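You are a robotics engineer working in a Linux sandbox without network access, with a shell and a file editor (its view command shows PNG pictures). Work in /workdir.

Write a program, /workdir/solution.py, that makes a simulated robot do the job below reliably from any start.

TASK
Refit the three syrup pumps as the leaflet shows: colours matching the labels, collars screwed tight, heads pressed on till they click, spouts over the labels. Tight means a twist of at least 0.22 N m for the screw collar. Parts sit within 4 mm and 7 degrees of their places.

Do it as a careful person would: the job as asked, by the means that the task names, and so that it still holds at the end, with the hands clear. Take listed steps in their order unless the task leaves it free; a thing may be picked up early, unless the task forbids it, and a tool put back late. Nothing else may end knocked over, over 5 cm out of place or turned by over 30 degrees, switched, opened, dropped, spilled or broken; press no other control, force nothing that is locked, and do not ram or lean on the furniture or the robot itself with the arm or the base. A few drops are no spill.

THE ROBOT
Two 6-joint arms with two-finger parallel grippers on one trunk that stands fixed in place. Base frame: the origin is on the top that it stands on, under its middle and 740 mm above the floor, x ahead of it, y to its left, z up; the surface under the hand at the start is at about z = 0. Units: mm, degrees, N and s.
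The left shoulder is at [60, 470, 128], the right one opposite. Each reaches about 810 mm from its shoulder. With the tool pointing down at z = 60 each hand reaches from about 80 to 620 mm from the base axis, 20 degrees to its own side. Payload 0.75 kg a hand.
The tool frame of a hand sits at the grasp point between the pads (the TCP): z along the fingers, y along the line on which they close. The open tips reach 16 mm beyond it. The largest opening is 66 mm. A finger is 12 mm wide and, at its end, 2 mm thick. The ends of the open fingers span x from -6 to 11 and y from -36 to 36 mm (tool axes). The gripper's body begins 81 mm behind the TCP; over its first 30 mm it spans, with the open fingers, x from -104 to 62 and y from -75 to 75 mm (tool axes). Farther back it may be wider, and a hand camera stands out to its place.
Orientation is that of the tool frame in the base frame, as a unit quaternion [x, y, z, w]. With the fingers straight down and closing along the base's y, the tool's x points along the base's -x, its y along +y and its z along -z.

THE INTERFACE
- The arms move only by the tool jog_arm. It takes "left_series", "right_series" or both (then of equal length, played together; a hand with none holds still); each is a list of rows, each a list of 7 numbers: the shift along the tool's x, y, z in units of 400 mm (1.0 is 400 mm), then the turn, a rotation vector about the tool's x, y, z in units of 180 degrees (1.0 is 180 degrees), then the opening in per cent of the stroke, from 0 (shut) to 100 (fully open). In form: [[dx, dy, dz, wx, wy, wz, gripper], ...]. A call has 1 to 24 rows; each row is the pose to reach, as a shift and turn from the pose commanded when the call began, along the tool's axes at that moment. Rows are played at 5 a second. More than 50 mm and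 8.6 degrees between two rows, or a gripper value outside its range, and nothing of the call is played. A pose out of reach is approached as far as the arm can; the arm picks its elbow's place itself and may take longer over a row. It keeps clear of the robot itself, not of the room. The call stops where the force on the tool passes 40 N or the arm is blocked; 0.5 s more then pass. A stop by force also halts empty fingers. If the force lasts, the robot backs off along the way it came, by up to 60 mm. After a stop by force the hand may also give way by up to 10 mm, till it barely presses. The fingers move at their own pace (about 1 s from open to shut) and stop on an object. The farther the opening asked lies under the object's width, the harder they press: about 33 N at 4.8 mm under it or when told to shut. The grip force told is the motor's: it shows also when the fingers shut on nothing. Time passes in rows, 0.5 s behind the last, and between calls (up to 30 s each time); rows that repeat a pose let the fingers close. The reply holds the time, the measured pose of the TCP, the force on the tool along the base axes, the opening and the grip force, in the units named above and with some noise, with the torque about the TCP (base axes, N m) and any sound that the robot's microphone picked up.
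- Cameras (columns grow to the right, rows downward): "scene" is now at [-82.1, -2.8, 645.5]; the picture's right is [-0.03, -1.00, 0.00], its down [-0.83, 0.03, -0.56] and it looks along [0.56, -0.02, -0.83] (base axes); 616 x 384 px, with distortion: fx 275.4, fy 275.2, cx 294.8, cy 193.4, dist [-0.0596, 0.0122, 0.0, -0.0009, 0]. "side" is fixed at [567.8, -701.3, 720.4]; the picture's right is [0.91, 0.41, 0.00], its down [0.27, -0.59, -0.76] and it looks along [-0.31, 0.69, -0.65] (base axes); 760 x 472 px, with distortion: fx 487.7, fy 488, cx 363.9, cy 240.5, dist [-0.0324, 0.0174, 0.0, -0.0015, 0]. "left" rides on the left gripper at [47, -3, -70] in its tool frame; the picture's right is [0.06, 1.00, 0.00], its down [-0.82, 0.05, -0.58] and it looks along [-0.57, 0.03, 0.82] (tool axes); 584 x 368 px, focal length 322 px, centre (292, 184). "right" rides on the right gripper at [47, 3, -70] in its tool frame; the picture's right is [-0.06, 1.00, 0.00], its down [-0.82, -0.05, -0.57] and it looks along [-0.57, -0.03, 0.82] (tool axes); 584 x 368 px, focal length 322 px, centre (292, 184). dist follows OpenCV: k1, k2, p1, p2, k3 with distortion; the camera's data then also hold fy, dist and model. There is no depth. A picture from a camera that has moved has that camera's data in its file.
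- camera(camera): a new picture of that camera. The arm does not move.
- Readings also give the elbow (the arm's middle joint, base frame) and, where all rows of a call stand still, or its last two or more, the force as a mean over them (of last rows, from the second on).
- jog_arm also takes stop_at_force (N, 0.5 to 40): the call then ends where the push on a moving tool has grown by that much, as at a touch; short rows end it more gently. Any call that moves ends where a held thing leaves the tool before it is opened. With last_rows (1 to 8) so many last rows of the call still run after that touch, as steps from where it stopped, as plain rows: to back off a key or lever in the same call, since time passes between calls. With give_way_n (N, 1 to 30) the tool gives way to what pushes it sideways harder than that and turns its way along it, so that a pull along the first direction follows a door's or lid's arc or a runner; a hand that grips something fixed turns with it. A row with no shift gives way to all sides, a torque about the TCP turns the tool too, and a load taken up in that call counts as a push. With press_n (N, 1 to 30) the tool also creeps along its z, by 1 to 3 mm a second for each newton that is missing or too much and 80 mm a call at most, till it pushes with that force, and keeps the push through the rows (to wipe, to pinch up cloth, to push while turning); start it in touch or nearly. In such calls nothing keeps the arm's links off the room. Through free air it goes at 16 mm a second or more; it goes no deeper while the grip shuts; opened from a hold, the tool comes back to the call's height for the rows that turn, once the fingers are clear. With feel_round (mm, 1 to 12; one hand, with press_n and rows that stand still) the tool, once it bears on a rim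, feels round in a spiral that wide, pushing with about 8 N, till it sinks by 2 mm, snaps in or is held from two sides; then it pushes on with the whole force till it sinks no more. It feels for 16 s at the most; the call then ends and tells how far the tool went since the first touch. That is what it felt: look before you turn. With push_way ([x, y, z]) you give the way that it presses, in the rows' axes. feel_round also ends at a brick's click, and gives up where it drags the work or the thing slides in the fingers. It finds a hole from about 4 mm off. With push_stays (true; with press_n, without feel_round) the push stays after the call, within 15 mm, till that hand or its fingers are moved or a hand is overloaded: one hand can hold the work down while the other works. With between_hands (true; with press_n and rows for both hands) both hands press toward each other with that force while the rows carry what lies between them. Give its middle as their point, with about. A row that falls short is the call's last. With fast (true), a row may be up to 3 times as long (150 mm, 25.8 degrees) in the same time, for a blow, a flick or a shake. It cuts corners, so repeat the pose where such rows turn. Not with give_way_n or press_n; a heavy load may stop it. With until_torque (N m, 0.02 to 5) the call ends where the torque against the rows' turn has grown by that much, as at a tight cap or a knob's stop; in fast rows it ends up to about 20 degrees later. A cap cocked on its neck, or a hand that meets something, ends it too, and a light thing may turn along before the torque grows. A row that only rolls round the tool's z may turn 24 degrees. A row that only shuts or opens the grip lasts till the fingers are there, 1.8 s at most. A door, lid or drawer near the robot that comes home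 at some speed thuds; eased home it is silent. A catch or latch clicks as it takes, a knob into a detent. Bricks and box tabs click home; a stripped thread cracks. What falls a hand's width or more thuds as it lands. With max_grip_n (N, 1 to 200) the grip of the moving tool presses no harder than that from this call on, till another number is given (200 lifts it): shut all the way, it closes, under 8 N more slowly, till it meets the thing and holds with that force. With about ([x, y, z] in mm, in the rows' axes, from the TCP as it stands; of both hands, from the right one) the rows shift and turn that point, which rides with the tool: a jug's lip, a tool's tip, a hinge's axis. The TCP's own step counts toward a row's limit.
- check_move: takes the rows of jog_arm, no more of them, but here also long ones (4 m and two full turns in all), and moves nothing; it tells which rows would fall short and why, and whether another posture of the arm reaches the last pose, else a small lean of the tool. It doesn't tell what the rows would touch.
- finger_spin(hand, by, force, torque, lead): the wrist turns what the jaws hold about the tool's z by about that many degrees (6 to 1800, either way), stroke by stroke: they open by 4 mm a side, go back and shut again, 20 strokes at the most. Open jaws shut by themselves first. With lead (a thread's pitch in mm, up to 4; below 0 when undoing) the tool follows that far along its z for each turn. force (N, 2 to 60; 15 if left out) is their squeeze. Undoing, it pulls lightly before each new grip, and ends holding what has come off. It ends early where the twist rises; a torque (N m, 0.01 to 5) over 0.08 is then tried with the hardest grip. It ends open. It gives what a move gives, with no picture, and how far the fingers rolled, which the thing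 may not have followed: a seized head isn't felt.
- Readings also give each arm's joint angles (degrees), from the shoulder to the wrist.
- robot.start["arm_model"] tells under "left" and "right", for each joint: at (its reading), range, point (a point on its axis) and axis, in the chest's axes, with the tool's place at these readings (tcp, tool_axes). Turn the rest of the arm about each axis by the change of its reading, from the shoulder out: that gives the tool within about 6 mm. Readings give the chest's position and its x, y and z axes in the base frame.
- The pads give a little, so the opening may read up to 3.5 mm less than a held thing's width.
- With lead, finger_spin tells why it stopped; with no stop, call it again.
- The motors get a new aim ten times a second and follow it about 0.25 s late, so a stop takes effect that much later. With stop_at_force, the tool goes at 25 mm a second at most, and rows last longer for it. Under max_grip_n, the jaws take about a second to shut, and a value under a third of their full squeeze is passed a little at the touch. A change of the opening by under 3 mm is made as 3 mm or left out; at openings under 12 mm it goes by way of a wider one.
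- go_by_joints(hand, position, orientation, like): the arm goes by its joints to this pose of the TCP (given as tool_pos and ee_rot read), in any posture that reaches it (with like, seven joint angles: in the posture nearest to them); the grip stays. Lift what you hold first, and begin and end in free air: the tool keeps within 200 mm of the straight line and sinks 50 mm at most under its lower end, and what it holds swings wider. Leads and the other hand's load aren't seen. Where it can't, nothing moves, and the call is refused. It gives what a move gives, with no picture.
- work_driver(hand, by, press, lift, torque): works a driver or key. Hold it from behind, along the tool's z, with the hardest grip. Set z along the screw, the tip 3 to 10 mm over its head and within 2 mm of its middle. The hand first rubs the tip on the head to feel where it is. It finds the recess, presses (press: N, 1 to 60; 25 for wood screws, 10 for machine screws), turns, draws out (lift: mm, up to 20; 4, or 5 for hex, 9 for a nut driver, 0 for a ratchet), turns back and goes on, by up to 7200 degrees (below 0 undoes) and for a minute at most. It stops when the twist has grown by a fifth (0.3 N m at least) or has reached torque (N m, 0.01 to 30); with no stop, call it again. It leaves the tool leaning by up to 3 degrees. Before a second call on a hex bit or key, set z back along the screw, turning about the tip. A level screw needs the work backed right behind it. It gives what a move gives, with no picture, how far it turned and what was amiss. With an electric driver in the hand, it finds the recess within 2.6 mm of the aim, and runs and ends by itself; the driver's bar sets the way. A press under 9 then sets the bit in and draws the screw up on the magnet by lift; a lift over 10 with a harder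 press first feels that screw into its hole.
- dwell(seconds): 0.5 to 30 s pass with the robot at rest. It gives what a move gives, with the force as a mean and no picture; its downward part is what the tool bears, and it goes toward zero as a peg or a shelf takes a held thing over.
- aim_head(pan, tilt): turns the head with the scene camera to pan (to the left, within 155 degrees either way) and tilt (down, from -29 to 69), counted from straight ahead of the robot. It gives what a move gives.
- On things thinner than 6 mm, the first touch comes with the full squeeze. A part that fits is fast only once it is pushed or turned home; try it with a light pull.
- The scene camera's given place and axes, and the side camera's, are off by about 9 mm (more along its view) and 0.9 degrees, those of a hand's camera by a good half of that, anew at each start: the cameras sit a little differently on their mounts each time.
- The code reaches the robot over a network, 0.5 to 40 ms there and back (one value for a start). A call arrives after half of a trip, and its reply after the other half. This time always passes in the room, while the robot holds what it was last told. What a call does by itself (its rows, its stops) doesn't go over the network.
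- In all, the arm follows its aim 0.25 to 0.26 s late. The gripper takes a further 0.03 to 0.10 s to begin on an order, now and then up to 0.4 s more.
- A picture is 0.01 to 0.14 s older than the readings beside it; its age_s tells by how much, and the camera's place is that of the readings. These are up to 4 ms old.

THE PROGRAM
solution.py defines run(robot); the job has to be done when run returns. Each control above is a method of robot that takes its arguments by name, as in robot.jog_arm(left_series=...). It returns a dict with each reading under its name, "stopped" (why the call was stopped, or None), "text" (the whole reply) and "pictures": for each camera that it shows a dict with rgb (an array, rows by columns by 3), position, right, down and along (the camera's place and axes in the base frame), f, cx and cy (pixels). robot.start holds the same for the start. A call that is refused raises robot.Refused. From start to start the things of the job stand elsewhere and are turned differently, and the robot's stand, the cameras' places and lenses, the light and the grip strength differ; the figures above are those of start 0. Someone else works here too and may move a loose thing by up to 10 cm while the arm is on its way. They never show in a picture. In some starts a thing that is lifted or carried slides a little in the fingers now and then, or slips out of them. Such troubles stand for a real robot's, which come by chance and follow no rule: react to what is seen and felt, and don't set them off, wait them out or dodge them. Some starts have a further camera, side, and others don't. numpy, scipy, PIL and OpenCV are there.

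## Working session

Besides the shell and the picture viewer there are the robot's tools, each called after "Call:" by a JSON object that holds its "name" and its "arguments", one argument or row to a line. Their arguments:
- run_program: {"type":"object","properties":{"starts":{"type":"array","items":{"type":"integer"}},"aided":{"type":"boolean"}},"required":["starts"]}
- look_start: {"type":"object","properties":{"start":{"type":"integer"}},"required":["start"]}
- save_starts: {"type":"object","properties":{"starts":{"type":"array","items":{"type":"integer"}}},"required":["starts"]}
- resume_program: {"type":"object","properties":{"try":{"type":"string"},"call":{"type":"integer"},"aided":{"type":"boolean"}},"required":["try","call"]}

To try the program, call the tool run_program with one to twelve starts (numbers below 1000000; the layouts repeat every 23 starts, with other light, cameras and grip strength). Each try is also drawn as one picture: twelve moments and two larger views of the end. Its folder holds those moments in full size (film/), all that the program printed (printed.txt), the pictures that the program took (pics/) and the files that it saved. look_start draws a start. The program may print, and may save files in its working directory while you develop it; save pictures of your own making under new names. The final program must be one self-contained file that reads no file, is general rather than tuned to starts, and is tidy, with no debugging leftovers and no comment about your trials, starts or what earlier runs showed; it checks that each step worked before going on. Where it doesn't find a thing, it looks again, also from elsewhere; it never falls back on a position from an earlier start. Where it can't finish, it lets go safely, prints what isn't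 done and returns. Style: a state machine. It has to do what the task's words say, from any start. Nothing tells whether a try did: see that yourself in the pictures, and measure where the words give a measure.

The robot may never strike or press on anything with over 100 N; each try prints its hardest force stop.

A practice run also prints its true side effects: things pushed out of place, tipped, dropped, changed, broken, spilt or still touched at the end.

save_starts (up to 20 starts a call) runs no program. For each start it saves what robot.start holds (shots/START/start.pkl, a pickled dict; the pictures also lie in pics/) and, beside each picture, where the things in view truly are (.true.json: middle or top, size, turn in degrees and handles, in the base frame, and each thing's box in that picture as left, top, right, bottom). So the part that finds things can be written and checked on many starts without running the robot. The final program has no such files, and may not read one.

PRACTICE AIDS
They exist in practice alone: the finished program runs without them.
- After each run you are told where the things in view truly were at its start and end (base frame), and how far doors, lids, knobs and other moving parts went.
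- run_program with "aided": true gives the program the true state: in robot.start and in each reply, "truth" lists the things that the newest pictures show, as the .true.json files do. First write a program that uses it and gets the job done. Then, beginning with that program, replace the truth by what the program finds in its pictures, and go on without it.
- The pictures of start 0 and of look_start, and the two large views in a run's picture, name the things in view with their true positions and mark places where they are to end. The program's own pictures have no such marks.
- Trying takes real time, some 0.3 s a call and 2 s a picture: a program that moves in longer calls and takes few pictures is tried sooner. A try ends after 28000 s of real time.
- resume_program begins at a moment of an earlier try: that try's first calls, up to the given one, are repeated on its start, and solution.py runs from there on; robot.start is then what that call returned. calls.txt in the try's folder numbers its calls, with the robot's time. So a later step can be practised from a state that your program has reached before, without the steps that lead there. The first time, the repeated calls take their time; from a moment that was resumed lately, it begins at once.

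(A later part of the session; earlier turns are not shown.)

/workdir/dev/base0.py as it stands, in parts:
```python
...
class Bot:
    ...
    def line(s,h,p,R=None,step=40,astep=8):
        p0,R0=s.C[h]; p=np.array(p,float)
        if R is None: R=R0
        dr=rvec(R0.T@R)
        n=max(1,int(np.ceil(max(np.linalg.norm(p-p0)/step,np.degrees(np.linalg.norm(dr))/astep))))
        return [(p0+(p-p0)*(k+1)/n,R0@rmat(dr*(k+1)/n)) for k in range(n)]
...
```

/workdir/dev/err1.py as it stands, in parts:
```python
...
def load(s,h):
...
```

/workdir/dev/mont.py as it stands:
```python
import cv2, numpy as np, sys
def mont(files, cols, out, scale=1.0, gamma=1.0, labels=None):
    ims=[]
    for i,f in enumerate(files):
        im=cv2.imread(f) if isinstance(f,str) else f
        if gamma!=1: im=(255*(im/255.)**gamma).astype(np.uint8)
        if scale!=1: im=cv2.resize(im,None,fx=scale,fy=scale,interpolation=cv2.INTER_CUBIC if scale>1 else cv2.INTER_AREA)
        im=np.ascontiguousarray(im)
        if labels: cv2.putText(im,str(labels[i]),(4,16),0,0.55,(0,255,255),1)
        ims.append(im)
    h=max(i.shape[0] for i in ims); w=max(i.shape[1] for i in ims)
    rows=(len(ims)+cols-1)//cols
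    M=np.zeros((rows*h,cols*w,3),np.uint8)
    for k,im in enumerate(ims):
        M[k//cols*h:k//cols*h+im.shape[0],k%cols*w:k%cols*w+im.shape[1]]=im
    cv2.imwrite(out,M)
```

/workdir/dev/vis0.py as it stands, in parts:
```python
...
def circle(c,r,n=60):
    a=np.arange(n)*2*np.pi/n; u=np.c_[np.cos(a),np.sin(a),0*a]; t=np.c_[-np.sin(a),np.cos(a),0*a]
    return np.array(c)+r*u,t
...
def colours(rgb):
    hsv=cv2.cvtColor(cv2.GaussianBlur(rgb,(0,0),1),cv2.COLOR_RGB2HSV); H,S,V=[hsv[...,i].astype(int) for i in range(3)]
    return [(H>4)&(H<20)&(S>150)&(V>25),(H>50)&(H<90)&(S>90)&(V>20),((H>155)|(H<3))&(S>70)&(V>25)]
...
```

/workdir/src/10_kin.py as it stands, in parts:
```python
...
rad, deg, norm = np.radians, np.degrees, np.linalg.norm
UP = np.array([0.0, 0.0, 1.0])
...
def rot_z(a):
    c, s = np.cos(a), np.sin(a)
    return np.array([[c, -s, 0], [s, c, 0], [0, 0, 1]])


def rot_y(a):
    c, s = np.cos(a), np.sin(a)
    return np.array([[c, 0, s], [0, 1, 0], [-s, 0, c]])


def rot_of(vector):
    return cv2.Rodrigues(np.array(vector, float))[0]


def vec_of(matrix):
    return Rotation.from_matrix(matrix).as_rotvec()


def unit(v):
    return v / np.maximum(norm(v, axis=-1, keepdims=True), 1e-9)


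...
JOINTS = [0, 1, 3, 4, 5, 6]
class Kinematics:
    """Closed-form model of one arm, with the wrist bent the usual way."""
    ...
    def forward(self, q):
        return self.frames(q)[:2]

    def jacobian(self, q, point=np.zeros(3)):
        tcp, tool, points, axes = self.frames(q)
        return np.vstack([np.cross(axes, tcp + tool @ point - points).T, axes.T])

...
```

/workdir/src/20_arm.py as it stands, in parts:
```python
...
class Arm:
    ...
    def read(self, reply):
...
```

View /workdir/dev/m1.png

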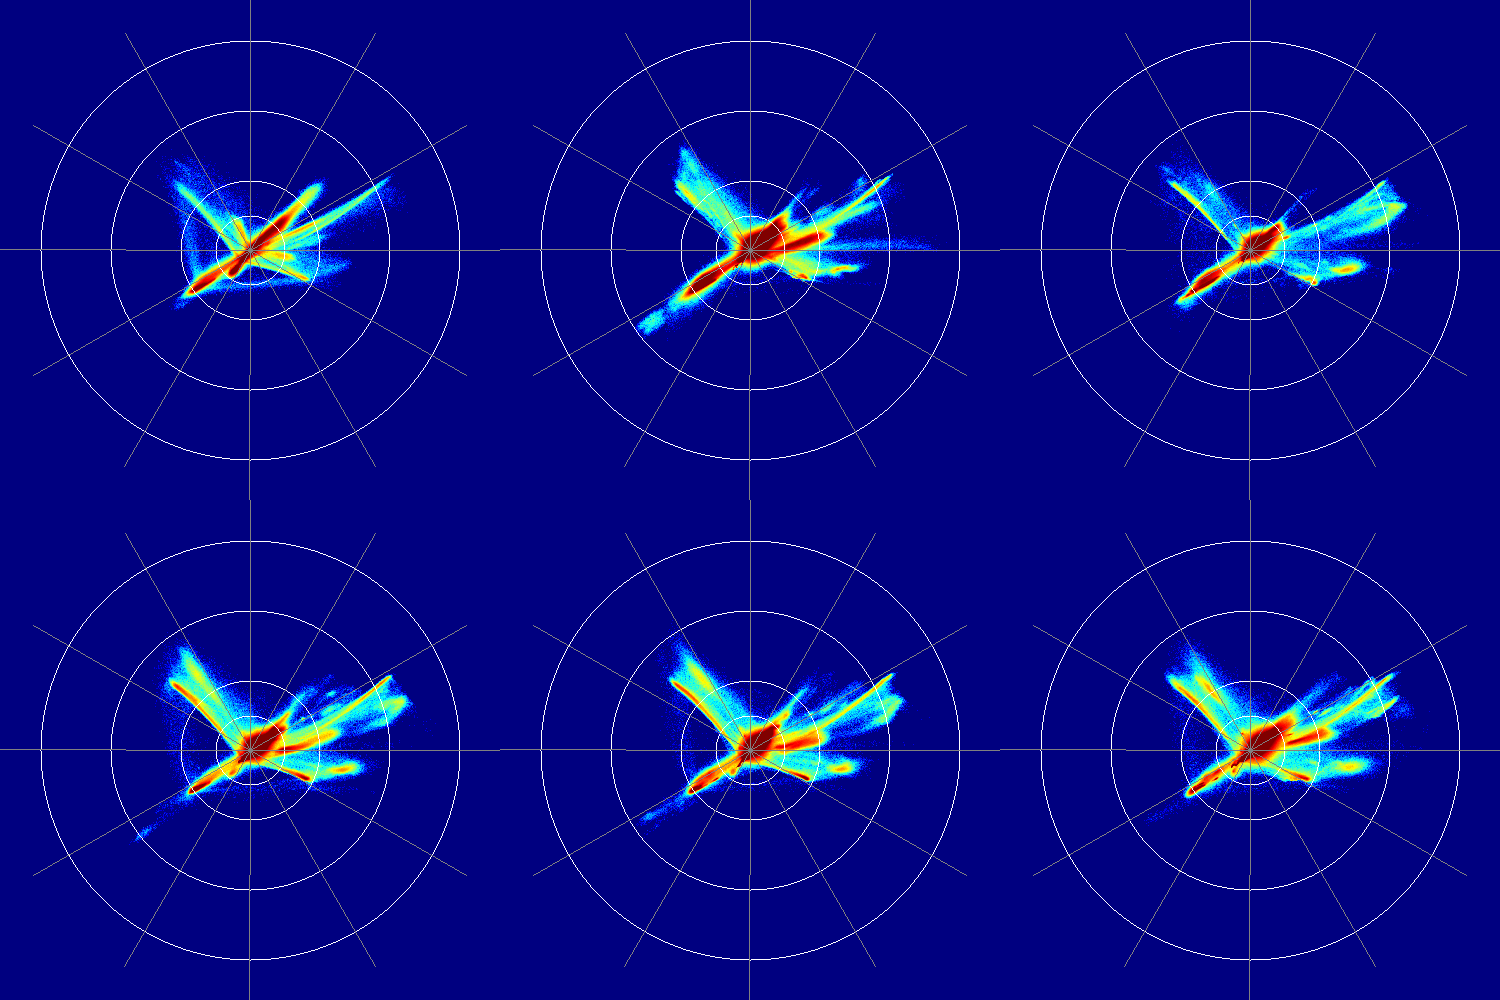

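```bash
cd /workdir && cat > src/12_vision.py <<'E'


# ---------------------------------------------------------------- pictures, and fitting shapes to them

class Pose:
    """A place and axes."""

    def __init__(self, at=(0, 0, 0), axes=np.eye(3)):
        self.at, self.axes = np.array(at, float), axes

    def __mul__(self, other):
        return Pose(self(other.at), self.axes @ other.axes)

    def __call__(self, points):
        return self.at + np.asarray(points) @ self.axes.T

    def inverse(self):
        return Pose(-self.axes.T @ self.at, self.axes.T)

    def moved(self, twist):
        """Shifted and turned about its own origin, along the outer axes."""
        return Pose(self.at + twist[:3], rot_of(twist[3:]) @ self.axes)

    def twist_to(self, other):
        return np.r_[other.at - self.at, vec_of(other.axes @ self.axes.T)]


def camera_pose(picture):
    axes = np.array([picture["right"], picture["down"], picture["along"]]).T
    return Pose(picture["position"], Rotation.from_matrix(axes).as_matrix())


def ramp(value, low, high):
    return np.clip((value - low) / (high - low), 0, 1)


# hue, its tolerance and the least saturation, once the table has been made grey
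HUES = {"orange": (23, 15, 0.62), "pink": (-18, 19, 0.28), "green": (130, 28, 0.30), "blue": (215, 28, 0.24)}


class View:
    """A picture, balanced on the table's colour, with the pose of its camera."""

    def __init__(self, picture):
        self.pose = camera_pose(picture)
        self.focal = np.array([picture["f"], picture.get("fy", picture["f"])])
        self.centre = np.array([picture["cx"], picture["cy"]]) - 0.5
        self.rgb = np.ascontiguousarray(picture["rgb"])
        if picture.get("dist") is not None:
            lens = np.vstack([np.c_[np.diag(self.focal), self.centre], [0, 0, 1]])
            self.rgb = cv2.undistort(self.rgb, lens, np.array(picture["dist"], float))
        image = cv2.GaussianBlur(self.rgb.astype(np.float32), (0, 0), 0.7)
        some = image[::4, ::4].reshape(-1, 3) + 1
        level = some.mean(1)
        pale = (np.ptp(some, axis=1) < 0.4 * level) & (level > np.median(level)) & (some.max(1) < 245)
        pale = some[pale] if pale.sum() > 50 else some
        image /= np.median(pale / pale.mean(1, keepdims=True), 0) * np.median(pale.mean(1))
        self.shade = np.sqrt(image + 0.03)
        self.light = image.mean(2)
        red, green, blue = np.moveaxis(image, 2, 0) / (self.light + 0.08)
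        self.chroma = (2 * red - green - blue) / 6 ** 0.5 + 1j * (green - blue) / 2 ** 0.5
        self.clear = np.ones_like(self.light)
        self.tones = {}

    def tone(self, name):
        """How much each pixel looks like the named material, from 0 to 1."""
        if name not in self.tones:
            if name == "dark":
                self.tones[name] = ramp(np.log(self.light + 0.02), np.log(0.75), np.log(0.15))
            elif name == "not blue":
                self.tones[name] = 1 - self.tone("blue")
            else:
                hue, tolerance, least = HUES[name]
                off = abs(np.angle(self.chroma * np.exp(-1j * rad(hue)), deg=True))
                self.tones[name] = (ramp(off, tolerance + 4, tolerance - 4)
                                    * ramp(abs(self.chroma), 0.8 * least, 1.2 * least))
            self.tones[name] = self.tones[name].astype(np.float32)
        return self.tones[name]

    def project(self, points):
        local = (points - self.pose.at) @ self.pose.axes
        return local[..., :2] / np.maximum(local[..., 2:], 1) * self.focal + self.centre


def sample(image, pixels):
    """The image's values at a table of pixels; zero outside."""
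    pixels = np.clip(pixels, -5, 5000).astype(np.float32)
    return np.concatenate([cv2.remap(image, pixels[k:k + 30000], None, cv2.INTER_LINEAR)
                           for k in range(0, len(pixels), 30000)])


def circle_edge(centre, radius, count):
    """Edges are arrays of (point, tangent, outward direction)."""
    angles = np.arange(count) * 2 * np.pi / count
    out = np.c_[np.cos(angles), np.sin(angles), 0 * angles]
    return np.stack([centre + radius * out, np.cross(UP, out), out], 1)


def line_edge(a, b, outward, count):
    a, b = np.array(a, float), np.array(b, float)
    points = a + (b - a) * (np.arange(count)[:, None] + 1) / (count + 1)
    return np.stack(np.broadcast_arrays(points, unit(b - a), outward), 1)


def match_edges(view, pose, edges, tone, reach):
    """For each edge point in view: the point, its pixel as found, the normal there, and whether it was found."""
    points = pose(edges[:, 0])
    at = view.project(points)
    seen = sample(view.clear, at[:, None])[:, 0] > 0.99 if len(at) else np.zeros(0, bool)
    edges, points, at = edges[seen], points[seen], at[seen]
    if not len(at):
        return edges[:, 0], at, at, np.zeros(0, bool)
    along, out = (view.project(points + 0.1 * edges[:, k] @ pose.axes.T) - at for k in (1, 2))
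    across = unit(along)[:, ::-1] * [1, -1]
    across *= np.where(np.sum(across * out, 1) < 0, -1, 1)[:, None]
    steps = np.arange(-reach - 2, reach + 2.1, 0.5)
    strip = at[:, None] + across[:, None] * steps[:, None]
    shade = sample(view.shade, strip)
    slope = norm(shade[:, 4:-2] - shade[:, 2:-4], axis=2)
    before, middle, after = slope[:, :-2], slope[:, 1:-1], slope[:, 2:]
    clear = sample(view.clear, strip)
    worth = middle * (middle >= after) * (middle > before) * (np.minimum(clear[:, :-8], clear[:, 8:]) > 0.99)
    worth *= middle > 0.025
    if tone:
        values = sample(view.tone(tone), strip)
        contrast = values[:, :-8] - values[:, 8:]
        worth = np.sqrt(worth) * contrast * (contrast > 0.15)
    offsets = steps[4:-4]
    rows, best = np.arange(len(at)), np.argmax(worth * np.exp(-(offsets / reach) ** 2), 1)
    a, b, c = before[rows, best], middle[rows, best], after[rows, best]
    shift = offsets[best] + 0.5 * np.clip(0.5 * (a - c) / np.minimum(a - 2 * b + c, -1e-9), -1, 1)
    return edges[:, 0], at + across * shift[:, None], across, worth[rows, best] > 0


def freedom(shift, turn, axes=np.eye(3)):
    """How far a pose may be off: spreads along and about the given axes (mm, degrees), as a matrix of twists."""
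    return np.kron(np.eye(2), axes) * np.r_[np.ones(3) * shift, rad(np.ones(3) * turn)]


class Fit:
    """The pose at which a shape's edges lie on those of the views; quality is the share that do."""

    def __init__(self, views, shape, guess, spread, reaches=(8, 5, 3, 2, 2)):
        x = np.zeros(6)
        for reach in reaches:
            pose = guess.moved(spread @ x)
            matches = [(view, *match_edges(view, pose, edges, tone, reach))
                       for view in views for edges, tone in shape(pose.inverse()(view.pose.at))
                       if tone or reach < 6]
            for _ in range(4):
                miss, jac = self.misses(matches, guess.moved(spread @ x))
                jac = jac @ spread
                weighted = jac.T / (1 + (miss / max(reach / 4, 0.6)) ** 2)
                firmness = weighted @ jac + np.eye(6)
                x -= np.linalg.solve(firmness, weighted @ miss + x)
        self.pose = guess.moved(spread @ x)
        self.covariance = spread @ np.linalg.inv(firmness) @ spread.T
        self.count = int(np.sum(abs(self.misses(matches, self.pose)[0]) < 1))
        self.quality = self.count / max(sum(len(match[1]) for match in matches), 1)

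    @staticmethod
    def misses(matches, pose):
        misses, jacs = [np.zeros(0)], [np.zeros((0, 6))]
        for view, points, pixels, across, found in matches:
            points, across = pose(points[found]), across[found]
            local = (points - view.pose.at) @ view.pose.axes
            pull = across * view.focal / local[:, 2:]
            pull = np.c_[pull, -np.sum(pull * local[:, :2], 1) / local[:, 2]] @ view.pose.axes.T
            misses.append(np.sum((view.project(points) - pixels[found]) * across, 1))
            jacs.append(np.c_[pull, np.cross(points - pose.at, pull)])
        return np.concatenate(misses), np.vstack(jacs)
E
cat > src/14_shapes.py <<'E'


# ---------------------------------------------------------------- the shapes of things

COLOURS = ("orange", "green", "pink")
NECKS = {"orange": np.array([0, 90.0, 0]), "green": np.zeros(3), "pink": np.array([0, -90.0, 0])}
STATION_HALF = np.array([50.5, 140.5])      # the labels are on its -x side
STATION_TOP = 101.0
DISC_RADIUS = 30.6
NECK_TOP = 118.0


def box_edges(half, height, count):
    corners = [np.r_[half * sign, height] for sign in ([1, 1], [-1, 1], [-1, -1], [1, -1])]
    return np.vstack([line_edge(a, b, unit(a + b) * [1, 1, 0], count)
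                      for a, b in zip(corners, corners[1:] + corners[:1])])


def station_shape(eye):
    discs = [(circle_edge(NECKS[c] + STATION_TOP * UP, DISC_RADIUS, 70), c) for c in COLOURS]
    rims = [circle_edge(NECKS[c] + NECK_TOP * UP, radius, 30) for c in COLOURS for radius in (11.0, 16.1)]
    return discs + [(np.vstack(rims + [box_edges(STATION_HALF, STATION_TOP, 25)]), None)]


def finger_shape(gap):
    """The outline of both fingers as the hand's camera sees it, in the tool frame."""
    lines = [((8.2, 1.06, 16), (13.25, 12.79, -10), (1, 0, 0.2), 25),
             ((6.5, -0.07, 15.25), (-2, -0.11, 15.22), (0, -1, 0), 10),
             ((-1.31, -0.17, 16), (-18.3, 4.53, -30), (0, -1, 0), 30)]
    one = np.vstack([line_edge(*line) for line in lines])
    one[:, 0, 1] += gap / 2
    return lambda eye: [(np.vstack([one, one * [1, -1, 1]]), "dark")]


def finger_hull(gap, sign):
    return sign_y(np.array([[8.4, 0.6, 16.3], [-1.6, -0.4, 16.3], [22, 33, -55], [-28, 7, -55], [-28, 45, -55]])
                  + [0, gap / 2, 0], sign)


def sign_y(points, sign):
    return points * [1, sign, 1]
E
cat > src/16_calib.py <<'E'


# ---------------------------------------------------------------- calibration of an arm on the station

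# spreads of: joint offsets, the base's shift and tilt, the camera's shift and turn on its mount
CALIBRATION_SPREAD = np.r_[rad([3, 1, 1, 3, 2, 3]), 12, 12, 4, rad([0.4, 0.4, 0.01]), 7, 7, 7, rad([0.5, 0.5, 0.5])]
POSE_NOISE = np.diag(np.r_[[0.2] * 3, rad([0.1] * 3)] ** 2)


class Calibration:
    """What lies between an arm's readings and the truth, learned from its camera's views of known shapes."""

    def __init__(self, kin):
        self.kin = kin
        self.nominal_mounts = []
        self.sightings = []
        self.fingers = None
        self.x = np.zeros(len(CALIBRATION_SPREAD))

    def note_mount(self, joints, reported):
        mount = Pose(*self.kin.forward(joints)).inverse() * reported
        self.nominal_mounts.append(np.r_[mount.at, vec_of(mount.axes)])
        middle = np.median(self.nominal_mounts, 0)
        self.nominal = Pose(middle[:3], rot_of(middle[3:]))
        self.apply(self.x)

    def apply(self, x):
        values = x * CALIBRATION_SPREAD
        self.x, self.offsets = x, values[:6]
        self.base = Pose(self.kin.shoulder).moved(values[6:12]) * Pose(-self.kin.shoulder)
        self.mount = self.nominal.moved(values[12:])

    def joints_of(self, reported):
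        """The joint readings behind a camera pose that came with a picture."""
        tool = reported * self.nominal.inverse()
        return self.kin.inverse(tool.at, tool.axes)

    def tool(self, joints):
        return self.base * Pose(*self.kin.forward(joints + self.offsets))

    @staticmethod
    def sighting(view, fit):
        """A fitted pose in the camera's frame, with the matrix that turns a miss into standard deviations."""
        turn = np.kron(np.eye(2), view.pose.axes.T)
        seen = view.pose.inverse() * fit.pose
        lever = np.eye(6)
        lever[:3, 3:] = np.cross(seen.at, np.eye(3))
        covariance = turn @ fit.covariance @ turn.T + lever @ POSE_NOISE @ lever.T
        return seen, np.linalg.inv(np.linalg.cholesky(covariance))

    def solve(self, station):
        joints = [self.joints_of(reported) for reported, _, _ in self.sightings]

        def misses(x):
            self.apply(x)
            pairs = [((self.tool(q) * self.mount).inverse() * station, *rest)
                     for q, (_, *rest) in zip(joints, self.sightings)]
            if self.fingers:
                pairs.append((self.mount.inverse(), *self.fingers))
            each = [whiten @ expected.twist_to(seen) for expected, seen, whiten in pairs]
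            return np.concatenate([x] + [miss / (1 + miss @ miss / 50) ** 0.25 for miss in each])

        result = least_squares(misses, self.x, method="lm", xtol=1e-4, ftol=1e-5)
        self.apply(result.x)
        return np.sqrt(np.mean(result.fun ** 2))


def coarse_station(view, station):
    """The station's pose, swung about the camera so that its three discs cover their colours."""
    shifts = np.array(list(itertools.product(range(-90, 91, 3), repeat=2)))
    score = np.zeros(len(shifts))
    for colour in COLOURS:
        for radius, sign in ((DISC_RADIUS - 5, 1), (DISC_RADIUS + 6, -1)):
            ring = station(circle_edge(NECKS[colour] + STATION_TOP * UP, radius, 20)[:, 0])
            score += sign * sample(view.tone(colour), view.project(ring) + shifts[:, None]).mean(1)
    right, down = shifts[np.argmax(score)] / view.focal
    return view.pose * Pose(axes=rot_of([-down, right, 0])) * view.pose.inverse() * station
E
cat > dev/lib.py <<'E'
import glob,pickle,json,sys,time
for _f in sorted(glob.glob('/workdir/src/*.py')): exec(open(_f).read())
from mont import mont
np.set_printoptions(precision=2,suppress=True,linewidth=200)
def draw(view,items,scale=1.0,gamma=0.7):
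    im=(255*(view.rgb[:,:,::-1]/255.)**gamma).astype('u1'); im=cv2.resize(im,None,fx=scale,fy=scale,interpolation=cv2.INTER_CUBIC)
    for shape,pose in items:
        for e,t in shape(pose.inverse()(view.pose.at)):
            if len(e):
                for u in view.project(pose(e[:,0])): cv2.circle(im,tuple(np.clip(np.round((u+.5)*scale-.5),-9,9000).astype(int).tolist()),int(scale>2.5),(0,0,255) if t else (0,255,255),-1)
    return im
def crop(im,view,p,scale,w=150,h=None):
    h=h or w; u=((view.project(np.array(p,float))+.5)*scale).astype(int)
    im=cv2.copyMakeBorder(im,h,h,w,w,cv2.BORDER_CONSTANT); u=np.clip(u,0,[im.shape[1]-2*w,im.shape[0]-2*h])
    return im[u[1]:u[1]+2*h,u[0]:u[0]+2*w]
def joints_of(kin,side,reply):
    coarse = rad(np.array(reply[side + "_joint angles"])[JOINTS]); jac = kin.jacobian(coarse)[:3]
    miss = np.array(reply[side + "_tool_pos"]) - kin.forward(coarse)[0]
    return coarse + np.linalg.solve(jac.T @ jac + np.eye(6) * 4e4, jac.T @ miss)
def shots(path):
    L=pickle.load(open(path,'rb')); out=[]; last=L[0][2]
    for e in L:
        if e[0]=='camera': out.append((e[1]['camera'],e[2]['pictures'][e[1]['camera']],last))
        else: last=e[2]
    return L[0][2],out
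E
cat > dev/c1.py <<'E'
from lib import *
ST=Pose([235,0,0])
for s in (0,1,3):
  start,A=shots(f'../runs/006_start{s}/log.pkl')
  for h in('left','right'):
    kin=Kinematics(start,h); P=[a for a in A if a[0]==h][6:]
    cal=Calibration(kin); t=time.time(); Q=[]; V=[]
    for k,(_,pic,rep) in enumerate(P):
        v=View(pic); rp=v.pose; cal.note_mount(joints_of(kin,h,rep),rp)
        v.pose=cal.tool(cal.joints_of(rp))*cal.mount
        f=Fit([v],station_shape,coarse_station(v,ST),freedom(30,8),(12,8,5,3,2,2)); Q.append((f.quality,f.count))
        if f.count>80: cal.sightings.append((rp,*cal.sighting(v,f)))
        V.append((v,f))
        if k in (2,5): cal.solve(ST)
    S=cal.sightings; cal.sightings=S[::4]; r=cal.solve(ST)
    def err():
        E=[]
        for rp,seen,w in S:
            ex=(cal.tool(cal.joints_of(rp))*cal.mount).inverse()*ST; E.append(np.sqrt(np.mean((w@ex.twist_to(seen))**2)))
        return np.quantile(E,[.5,.9,1])
    print(s,h,len(S),np.quantile(Q,[0,.1,.5],axis=0).T.ravel(),'rms',round(r,2),err(),'t',round(time.time()-t,1))
    print('   ',deg(cal.offsets),(cal.x*CALIBRATION_SPREAD)[6:9],cal.mount.at)
    q=dict(P[0][1]); q['rgb']=np.quantile([p[1]['rgb'] for p in P[::4]],0.7,axis=0).astype('u1'); v=View(q); v.pose=cal.mount
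    f=Fit([v],finger_shape(P[0][2][h+'_finger_gap']),Pose(),freedom(3,1)); print('    fingers',f.quality,f.pose.at,deg(vec_of(f.pose.axes)))
    cal.fingers=cal.sighting(v,f); r=cal.solve(ST); print('   ',deg(cal.offsets),(cal.x*CALIBRATION_SPREAD)[6:9],cal.mount.at,round(r,2),err())
    cal.sightings=S; r=cal.solve(ST); print('   ',deg(cal.offsets),(cal.x*CALIBRATION_SPREAD)[6:9],cal.mount.at,round(r,2),err())
    pickle.dump((cal.x,cal.nominal_mounts),open(f'cal{s}{h}.pkl','wb'))
mont([draw(v,[(station_shape,f.pose)]) for v,f in V[:6]],3,'m1.png')
E
cd dev && python3 c1.py
```

```text
0 left 50 [  0.57   0.69   0.86 243.   286.8  364.5 ] rms 0.77 [0.81 1.26 1.43] t 2.9
    [-0.9  -0.2  -0.63  2.94  1.95  1.72] [ 4.29  3.05 -0.84] [ 46.84   3.06 -62.45]
    fingers 1.0 [-0.02  0.09  0.74] [ 0.24 -0.07  0.43]
    [-0.88 -0.28 -0.65  2.95  2.    1.45] [ 4.56  2.94 -1.63] [ 46.85   2.74 -63.03] 0.78 [0.83 1.21 1.44]
    [-0.93 -0.4  -0.49  2.95  1.92  1.38] [ 4.18  2.33 -0.74] [ 47.     2.87 -62.87] 0.8 [0.82 1.18 1.37]
0 right 50 [  0.52   0.59   0.82 252.   276.8  331.5 ] rms 0.87 [0.86 1.45 1.98] t 2.4
    [ 0.46 -0.41 -0.03 -1.42 -0.76 -0.54] [-2.64  0.26  0.32] [ 50.15   1.56 -71.91]
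    fingers 1.0 [-0.5   0.3   0.58] [-0.18 -0.16 -0.15]
    [ 0.46 -0.49 -0.08 -1.41 -0.7  -0.6 ] [-2.6   0.44 -0.34] [ 50.24   1.59 -72.36] 0.88 [0.84 1.37 2.09]
    [ 0.44 -0.42 -0.07 -1.43 -0.72 -0.62] [-2.76  0.44 -0.69] [ 50.21   1.57 -72.47] 0.89 [0.87 1.32 1.99]
1 left 50 [  0.5    0.73   0.86 237.   267.5  352.5 ] rms 0.61 [0.71 1.24 1.77] t 2.4
    [ 0.21 -0.04  0.2  -0.3  -1.07 -3.11] [-1.61  0.49  0.72] [ 35.82  -3.71 -59.78]
    fingers 1.0 [-0.13 -0.18  0.86] [ 0.15 -0.02 -0.16]
    [ 0.19 -0.14  0.16 -0.29 -1.   -2.93] [-1.65  0.19 -0.22] [ 35.9   -3.56 -60.46] 0.62 [0.72 1.24 1.8 ]
    [ 0.13 -0.25  0.3  -0.29 -1.13 -3.01] [-2.08 -0.09  0.58] [ 35.97  -3.47 -60.25] 0.76 [0.71 1.12 1.68]
1 right 50 [  0.52   0.59   0.78 256.   270.9  320.  ] rms 0.85 [0.79 1.33 1.74] t 2.4
    [ 1.54  0.22 -0.43 -4.94 -1.32  0.74] [-7.3   4.32  0.04] [ 54.25  -2.11 -80.46]
    fingers 1.0 [ 0.17 -0.42 -0.6 ] [-0.21 -0.2  -0.15]
    [ 1.58  0.28 -0.37 -4.94 -1.38  0.74] [-7.1   4.09  0.69] [ 54.18  -1.99 -80.02] 0.85 [0.79 1.28 1.83]
    [ 1.59  0.43 -0.37 -4.97 -1.38  0.7 ] [-7.18  4.22  0.29] [ 54.4   -1.91 -80.24] 0.83 [0.72 1.18 2.12]
3 left 50 [  0.52   0.67   0.85 249.   284.4  346.  ] rms 0.63 [0.74 1.05 1.46] t 2.2
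    [ 0.66  0.06  0.17 -1.72 -0.39  1.27] [ 0.65 -0.62  0.97] [ 53.31  -3.7  -73.42]
    fingers 1.0 [-0.15 -0.39  0.96] [ 0.18 -0.1   0.31]
    [ 0.61 -0.05  0.13 -1.71 -0.31  1.01] [ 0.4  -1.04 -0.03] [ 53.36  -3.8  -74.16] 0.66 [0.76 1.04 1.38]
    [ 0.6  -0.07  0.24 -1.73 -0.4   1.  ] [ 0.23 -1.28  0.54] [ 53.51  -3.8  -73.88] 0.72 [0.69 1.   1.22]
3 right 50 [  0.54   0.62   0.8  260.   278.3  338.5 ] rms 1.0 [0.82 1.34 3.09] t 2.3
    [ 1.16 -0.15 -0.03 -3.71 -0.74 -4.39] [-3.16  3.14  1.38] [ 48.61   3.9  -68.25]
    fingers 1.0 [ 0.27 -0.04  0.63] [-0.2  -0.13 -0.36]
    [ 1.17 -0.15 -0.06 -3.7  -0.7  -4.64] [-3.04  3.19  0.63] [ 48.48   4.19 -68.79] 0.99 [0.79 1.4  3.23]
    [ 1.19 -0.13 -0.   -3.75 -0.72 -4.63] [-2.92  3.3   0.53] [ 48.6    4.1  -68.85] 0.94 [0.74 1.22 3.06]
```

```bash
cd /workdir && cat >> src/14_shapes.py <<'E'


class Solid:
    """A turned part: its profile runs from the foot to the top as (radius, height), about its own z."""

    def __init__(self, profile, tone, bores=(), spout=()):
        self.radii, self.heights = np.array(profile, float).T
        self.tone, self.bores, self.spout = tone, bores, spout
        self.height = self.heights[-1]

    def __call__(self, eye):
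        corners = list(zip(self.radii, self.heights))
        edges = [circle_edge(z * UP, r, int(12 + 2.5 * r)) for r, z in corners]
        edges += [circle_edge(self.height * UP, r, int(12 + 2.5 * r)) for r in self.bores]
        for (r0, z0), (r1, z1) in zip(corners, corners[1:]):
            if z1 - z0 > 3:
                edges += flanks(eye, Pose(z0 * UP), r0, r1, z1 - z0)
        for a, b, radius in self.spout:
            way = np.subtract(b, a)
            edges += flanks(eye, Pose(a, rot_y(np.arctan2(way[0], way[2]))), radius, radius, norm(way))
        edges = np.vstack(edges)
        near = edges[:, 0] + 0.5 * edges[:, 2]
        steps = np.arange(-70, 70, 0.7)
        ray = near[:, None] + unit(near - eye)[:, None] * steps[:, None]
        within = norm(ray[..., :2], axis=2) < np.interp(ray[..., 2], self.heights, self.radii, 0, 0)
        shown, backed = ~within[:, steps < -0.5].any(1), within[:, steps >= -0.5].any(1)
        return [(edges[shown & ~backed], self.tone), (edges[shown & backed], None)]


def flanks(eye, foot, r0, r1, length):
    """The two outline edges of a cone that rises along the z of foot."""
    eye = foot.inverse()(eye)
    cosine = (r0 + (r1 - r0) * eye[2] / length) / max(norm(eye[:2]), 1e-6)
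    if abs(cosine) > 0.9:
        return []
    edges = []
    for sign in (1, -1):
        out = rot_z(np.arctan2(eye[1], eye[0]) + sign * np.arccos(cosine))[:, 0]
        edges.append(line_edge(foot(r0 * out), foot(r1 * out + length * UP), foot.axes @ out, int(length / 1.5) + 1))
    return edges
E
cat > dev/p1.py <<'E'
from lib import *
def calib(start,s,h):
    c=Calibration(Kinematics(start,h)); x,n=pickle.load(open(f'/workdir/dev/cal{s}{h}.pkl','rb')); c.nominal_mounts=n; m=np.median(n,0); c.nominal=Pose(m[:3],rot_of(m[3:])); c.apply(x); return c
def hide(v,tool,gap):
    for sg in(1,-1):
        u=v.project(tool(finger_hull(gap,sg))); cv2.fillConvexPoly(v.clear,cv2.convexHull(np.round(u).astype(np.int32)),0)
def views(path,s):
    start,A=shots(path); C={h:calib(start,s,h) for h in('left','right')}; V=[]
    for h,pic,rep in A:
        if h not in C: V.append(None); continue
        v=View(pic); c=C[h]; v.tool=c.tool(c.joints_of(v.pose)); v.pose=v.tool*c.mount; hide(v,v.tool,rep[h+'_finger_gap']); v.rep=rep; V.append(v)
    return V
if __name__=='__main__':
    V=views('../runs/004_start0/log.pkl',0)
    for k in(0,1,2,14,15):
        f=Fit([V[k]],station_shape,Pose([235,0,0]),freedom(3,.01)); print(k,f.quality,f.pose.at)
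    barrel=Solid([(3.5,0),(3.5,35),(10,48),(10,88),(15,88),(15,91),(11,91),(11,108)],'not blue',[9.5])
    plunger=Solid([(8,8),(8,11),(4.5,11),(4.5,52)],'pink',[2])
    collar=Solid([(21,0),(21,18),(14,22),(14,36)],'dark',[5.5])
    head=Solid([(12,0),(12,18),(14.5,20),(14.5,24)],'pink',[],[((12,0,16),(42,0,16),4),((42,0,16),(50,0,10),4)])
    ims=[]
    for sh,p,yaw,ks in((barrel,(424,305,12),0,(3,4,5)),(plunger,(73,234,5),0,(9,)),(collar,(187,-302,0),0,(10,11)),(head,(295,-312,0),-151,(12,13))):
        f=Fit([V[k] for k in ks],sh,Pose(p,rot_z(rad(yaw))),freedom([8,8,1],[.01,.01,20]),(20,12,8,5,3,2)); print(f.quality,f.pose.at,deg(vec_of(f.pose.axes)))
        for k in ks: ims.append(crop(draw(V[k],[(sh,f.pose)],3,0.55),V[k],f.pose([0,0,sh.height*.7]),3,230,260))
    mont(ims,4,'m1.png')
E
cd dev && python3 p1.py
```

```text
0 0.9325153374233128 [235.07  -0.3    0.37]
1 0.9037656903765691 [234.77   0.71   0.09]
2 0.9110169491525424 [235.     0.62   0.31]
14 0.8508064516129032 [235.23   0.86  -0.  ]
15 0.8116591928251121 [234.72   0.07  -0.89]
0.4628712871287129 [424.51 304.96  12.21] [ -0.     0.   -11.75]
0.4935897435897436 [ 74.24 232.64   5.47] [  0.    0.  -24.3]
0.5938189845474614 [ 187.48 -302.     -1.11] [-0.    0.   -3.37]
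0.5666666666666667 [ 303.02 -319.53   -0.69] [   0.     -0.   -151.35]
```

View /workdir/dev/m1.png

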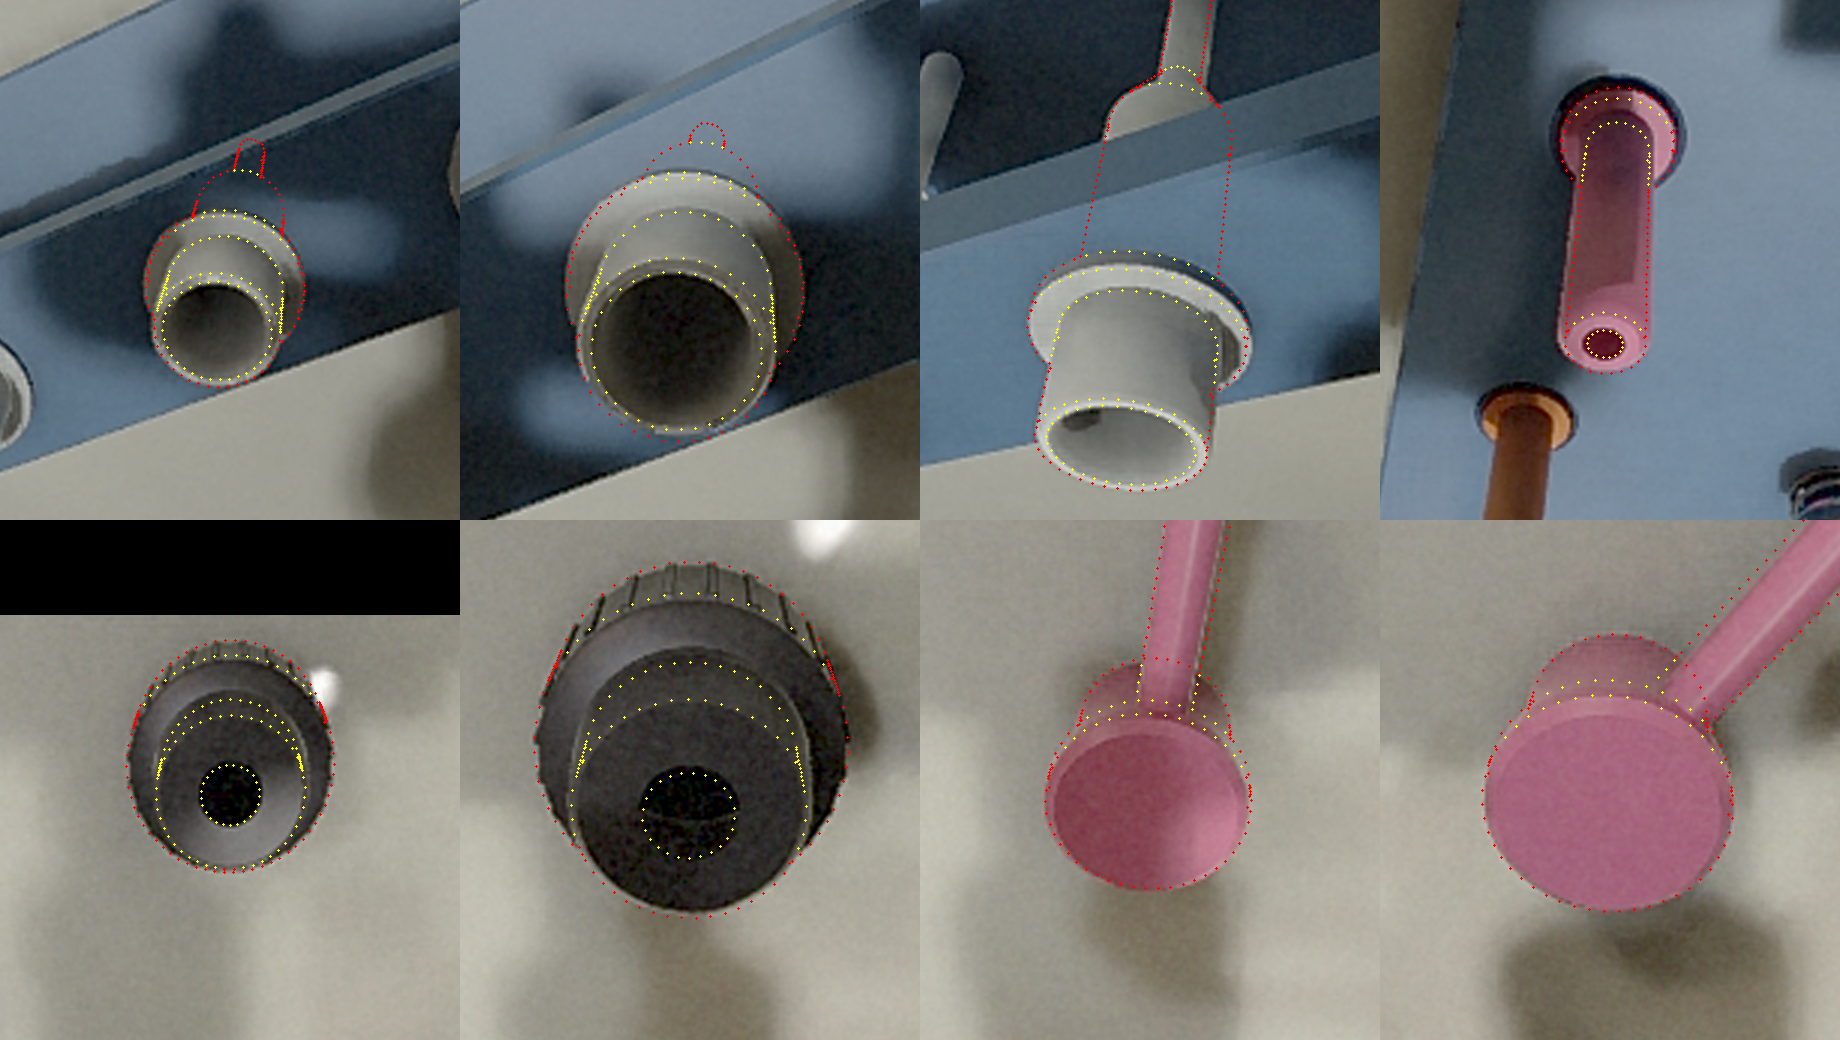

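```bash
cd /workdir/dev && cat > g1.py <<'E'
from p1 import *
ims=[]
def boxw(im,v,T,lo,hi,col,sc):
    c=np.array(list(itertools.product(*zip(lo,hi))),float); u=(v.project(T(c))*sc).astype(int)
    for i in range(8):
        for j in(1,2,4):
            if not i&j: cv2.line(im,tuple(u[i].tolist()),tuple(u[i|j].tolist()),col,1)
for s in(0,1,3):
    st=pickle.load(open(f'../shots/{s}/start.pkl','rb'))
    for cam,hs in(('side',['right']),('scene',['right'])):
        v=View(st['pictures'][cam]); ST=Pose([235,0,0])
        f=Fit([v],station_shape,coarse_station(v,ST),freedom(10,1),(5,3,2,2)); v.pose=ST*f.pose.inverse()*v.pose
        for h in hs:
            c=calib(st,s,h); T=c.tool(joints_of(c.kin,h,st)); sc=2.5
            im=draw(v,[],sc,0.45)
            boxw(im,v,T,(-104,-24,-135),(-50,24,-81),(0,0,255),sc); boxw(im,v,T,(-40,-75,-111),(30,75,-81),(0,255,0),sc); boxw(im,v,T,(32,-15,-100),(62,15,-70),(255,255,0),sc)
            for sg in(1,-1):
                for u in v.project(T(finger_hull(66,sg))): cv2.circle(im,tuple((u*sc).astype(int).tolist()),2,(0,255,255),-1)
            ims.append(crop(im,v,T([0,0,-80]),sc,320,300))
mont(ims,3,'m1.png')
E
python3 g1.py
```

```text
(no output)
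```

View /workdir/dev/m1.png

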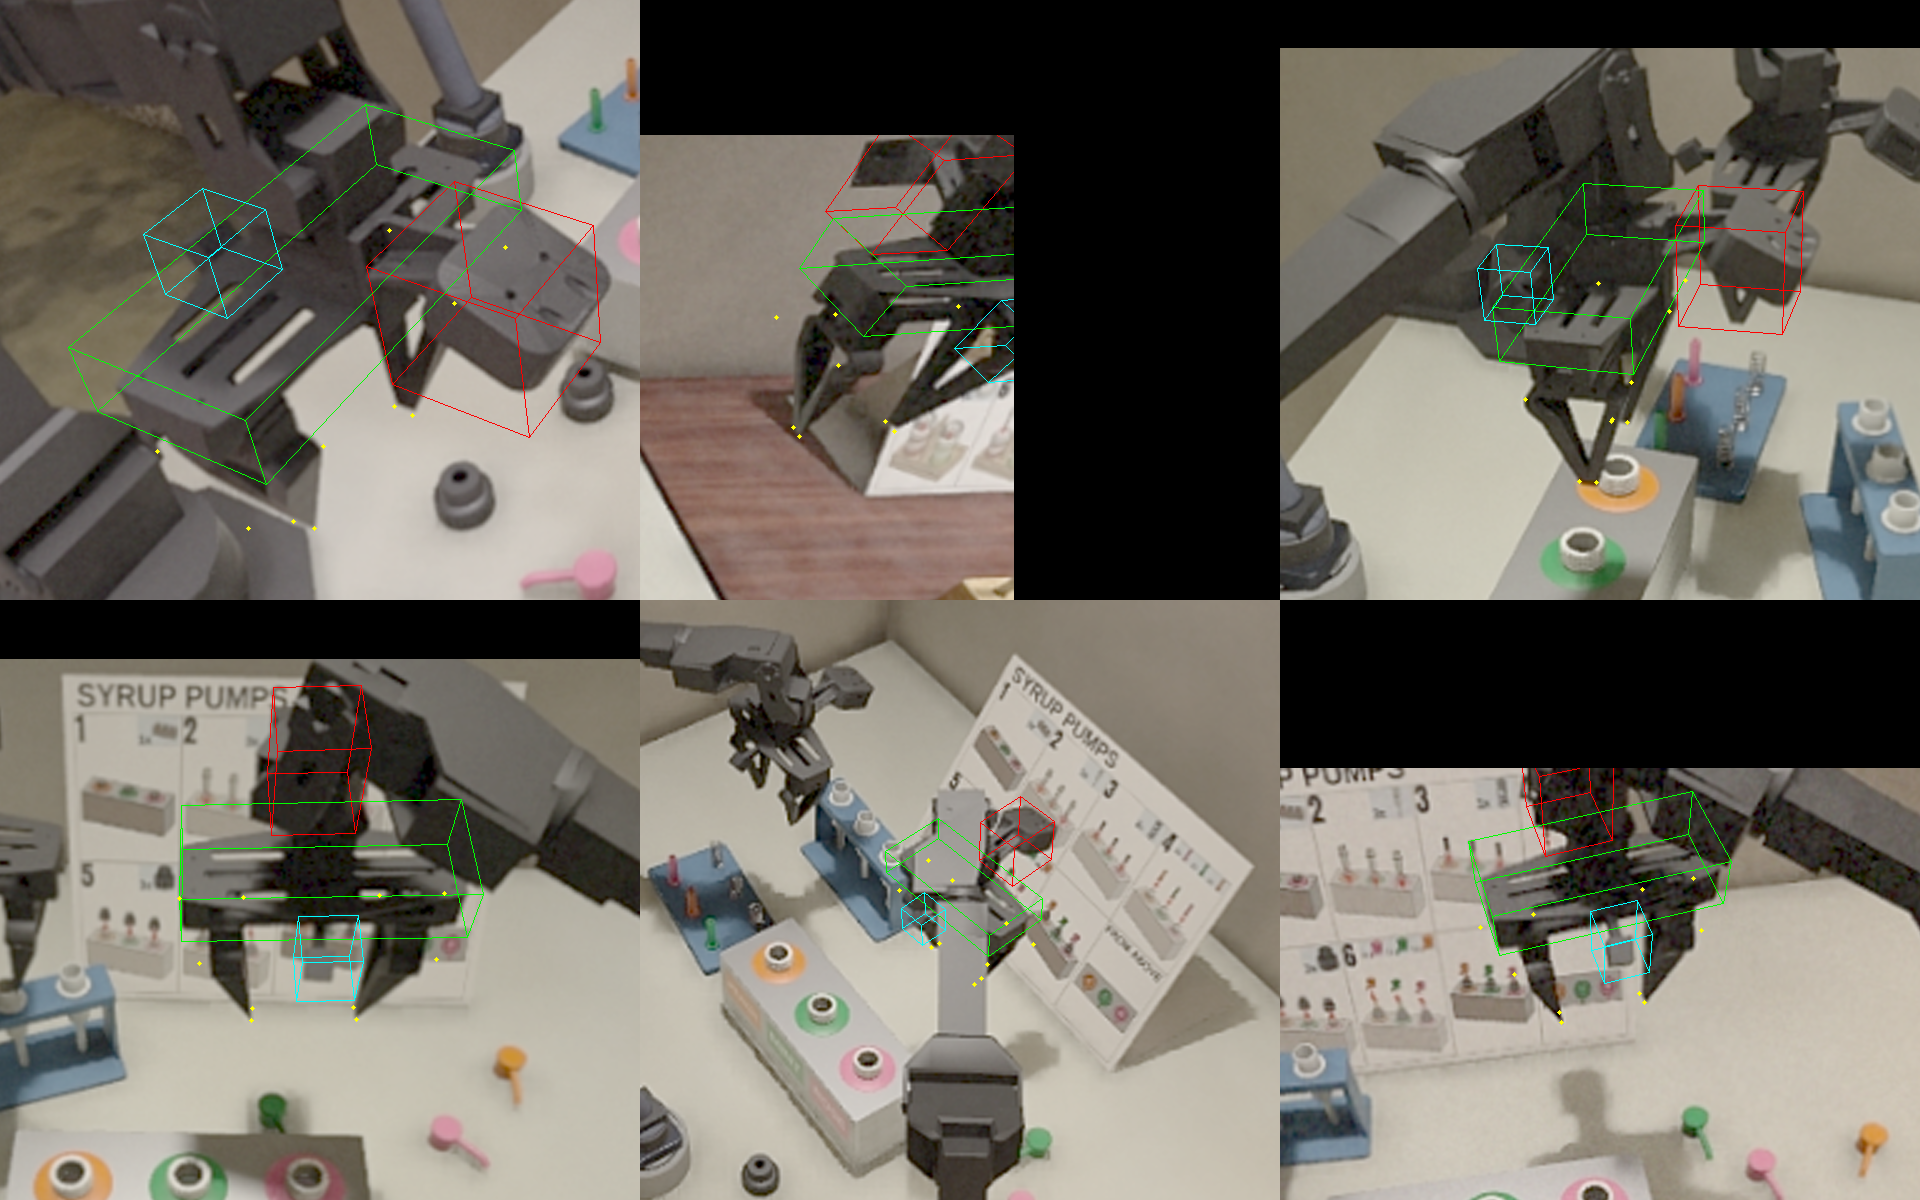

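```bash
cd /workdir/dev && cat > lay.py <<'E'
import json,glob,pickle,numpy as np
LAY=[]
for i in range(23):
    T={}
    for s in (i,i+23):
        for f in glob.glob(f'../shots/{s}/pics/*.true.json'):
            for t in json.load(open(f))['things']: T[(t['name'],tuple(np.round(np.array(t['centre'][:2])/6)))]=t
    LAY.append(list(T.values()))
pickle.dump(LAY,open('lay.pkl','wb'))
print({t['name'] for L in LAY for t in L})
for i,L in enumerate(LAY):
    print(i,len(L),*[f"{t['name'][:7]} {[int(c) for c in t['centre'][:2]]} {int(t['yaw'])} {[int(c) for c in t['size']] if i<2 else ''}|" for t in L if any(w in t['name'] for w in('leaf','stand','board','tray'))])
E
python3 lay.py
```

```text
{'green plunger', 'orange pump head', 'leaflet', 'drying stand', 'pump barrel', 'orange plunger', 'green pump head', 'screw collar', 'pink plunger', 'pink pump head', 'syrup station', 'pump spring'}
0 18 drying  [424, 305] -59 [190, 85, 100]|
1 16 drying  [428, 166] -71 [190, 85, 100]|
2 17 drying  [394, 189] -59 |
3 17
4 17 drying  [351, 335] -80 |
5 16 drying  [394, 318] -111 |
6 16
7 16
8 16 drying  [394, 266] -124 |
9 16 drying  [411, 212] -75 |
10 16 leaflet [512, -60] -77 |
11 17 drying  [424, 240] -76 |
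12 17 drying  [436, 221] -108 |
13 17 drying  [434, 220] -85 |
14 17 drying  [450, 232] -86 |
15 17 drying  [412, 207] -109 |
16 18 drying  [439, 263] -100 |
17 16 drying  [363, 332] -88 |
18 16
19 16 drying  [414, 249] -126 |
20 16 drying  [383, 236] -67 |
21 16 drying  [419, 357] -97 |
22 16
```

```bash
cd /workdir/dev && cat > o1.py <<'E'
from lib import *
ims=[]
X,Y=np.meshgrid(np.arange(700,-200,-3),np.arange(660,-660,-3),indexing='ij')
for s in range(23):
    st=pickle.load(open(f'../shots/{s}/start.pkl','rb'))
    v=View(st['pictures']['scene']); ST=Pose([235,0,0]) if s!=22 else Pose([165,0,0],rot_z(np.pi))
    f=Fit([v],station_shape,coarse_station(v,ST),freedom(10,1),(5,3,2,2)); v.pose=ST*f.pose.inverse()*v.pose
    im=sample(v.rgb,v.project(np.dstack([X,Y,0*X])))[:,:,::-1].copy(); im=(255*(im/255.)**.6).astype('u1')
    for x in(0,400,500): im[(700-x)//3,::3]=(0,0,255)
    for y in(-600,-300,0,300,600): im[::3,(660-y)//3]=(0,0,255)
    ims.append(im)
mont(ims,4,'m1.png',labels=list(range(23)))
E
python3 o1.py
```

```text
(no output)
```

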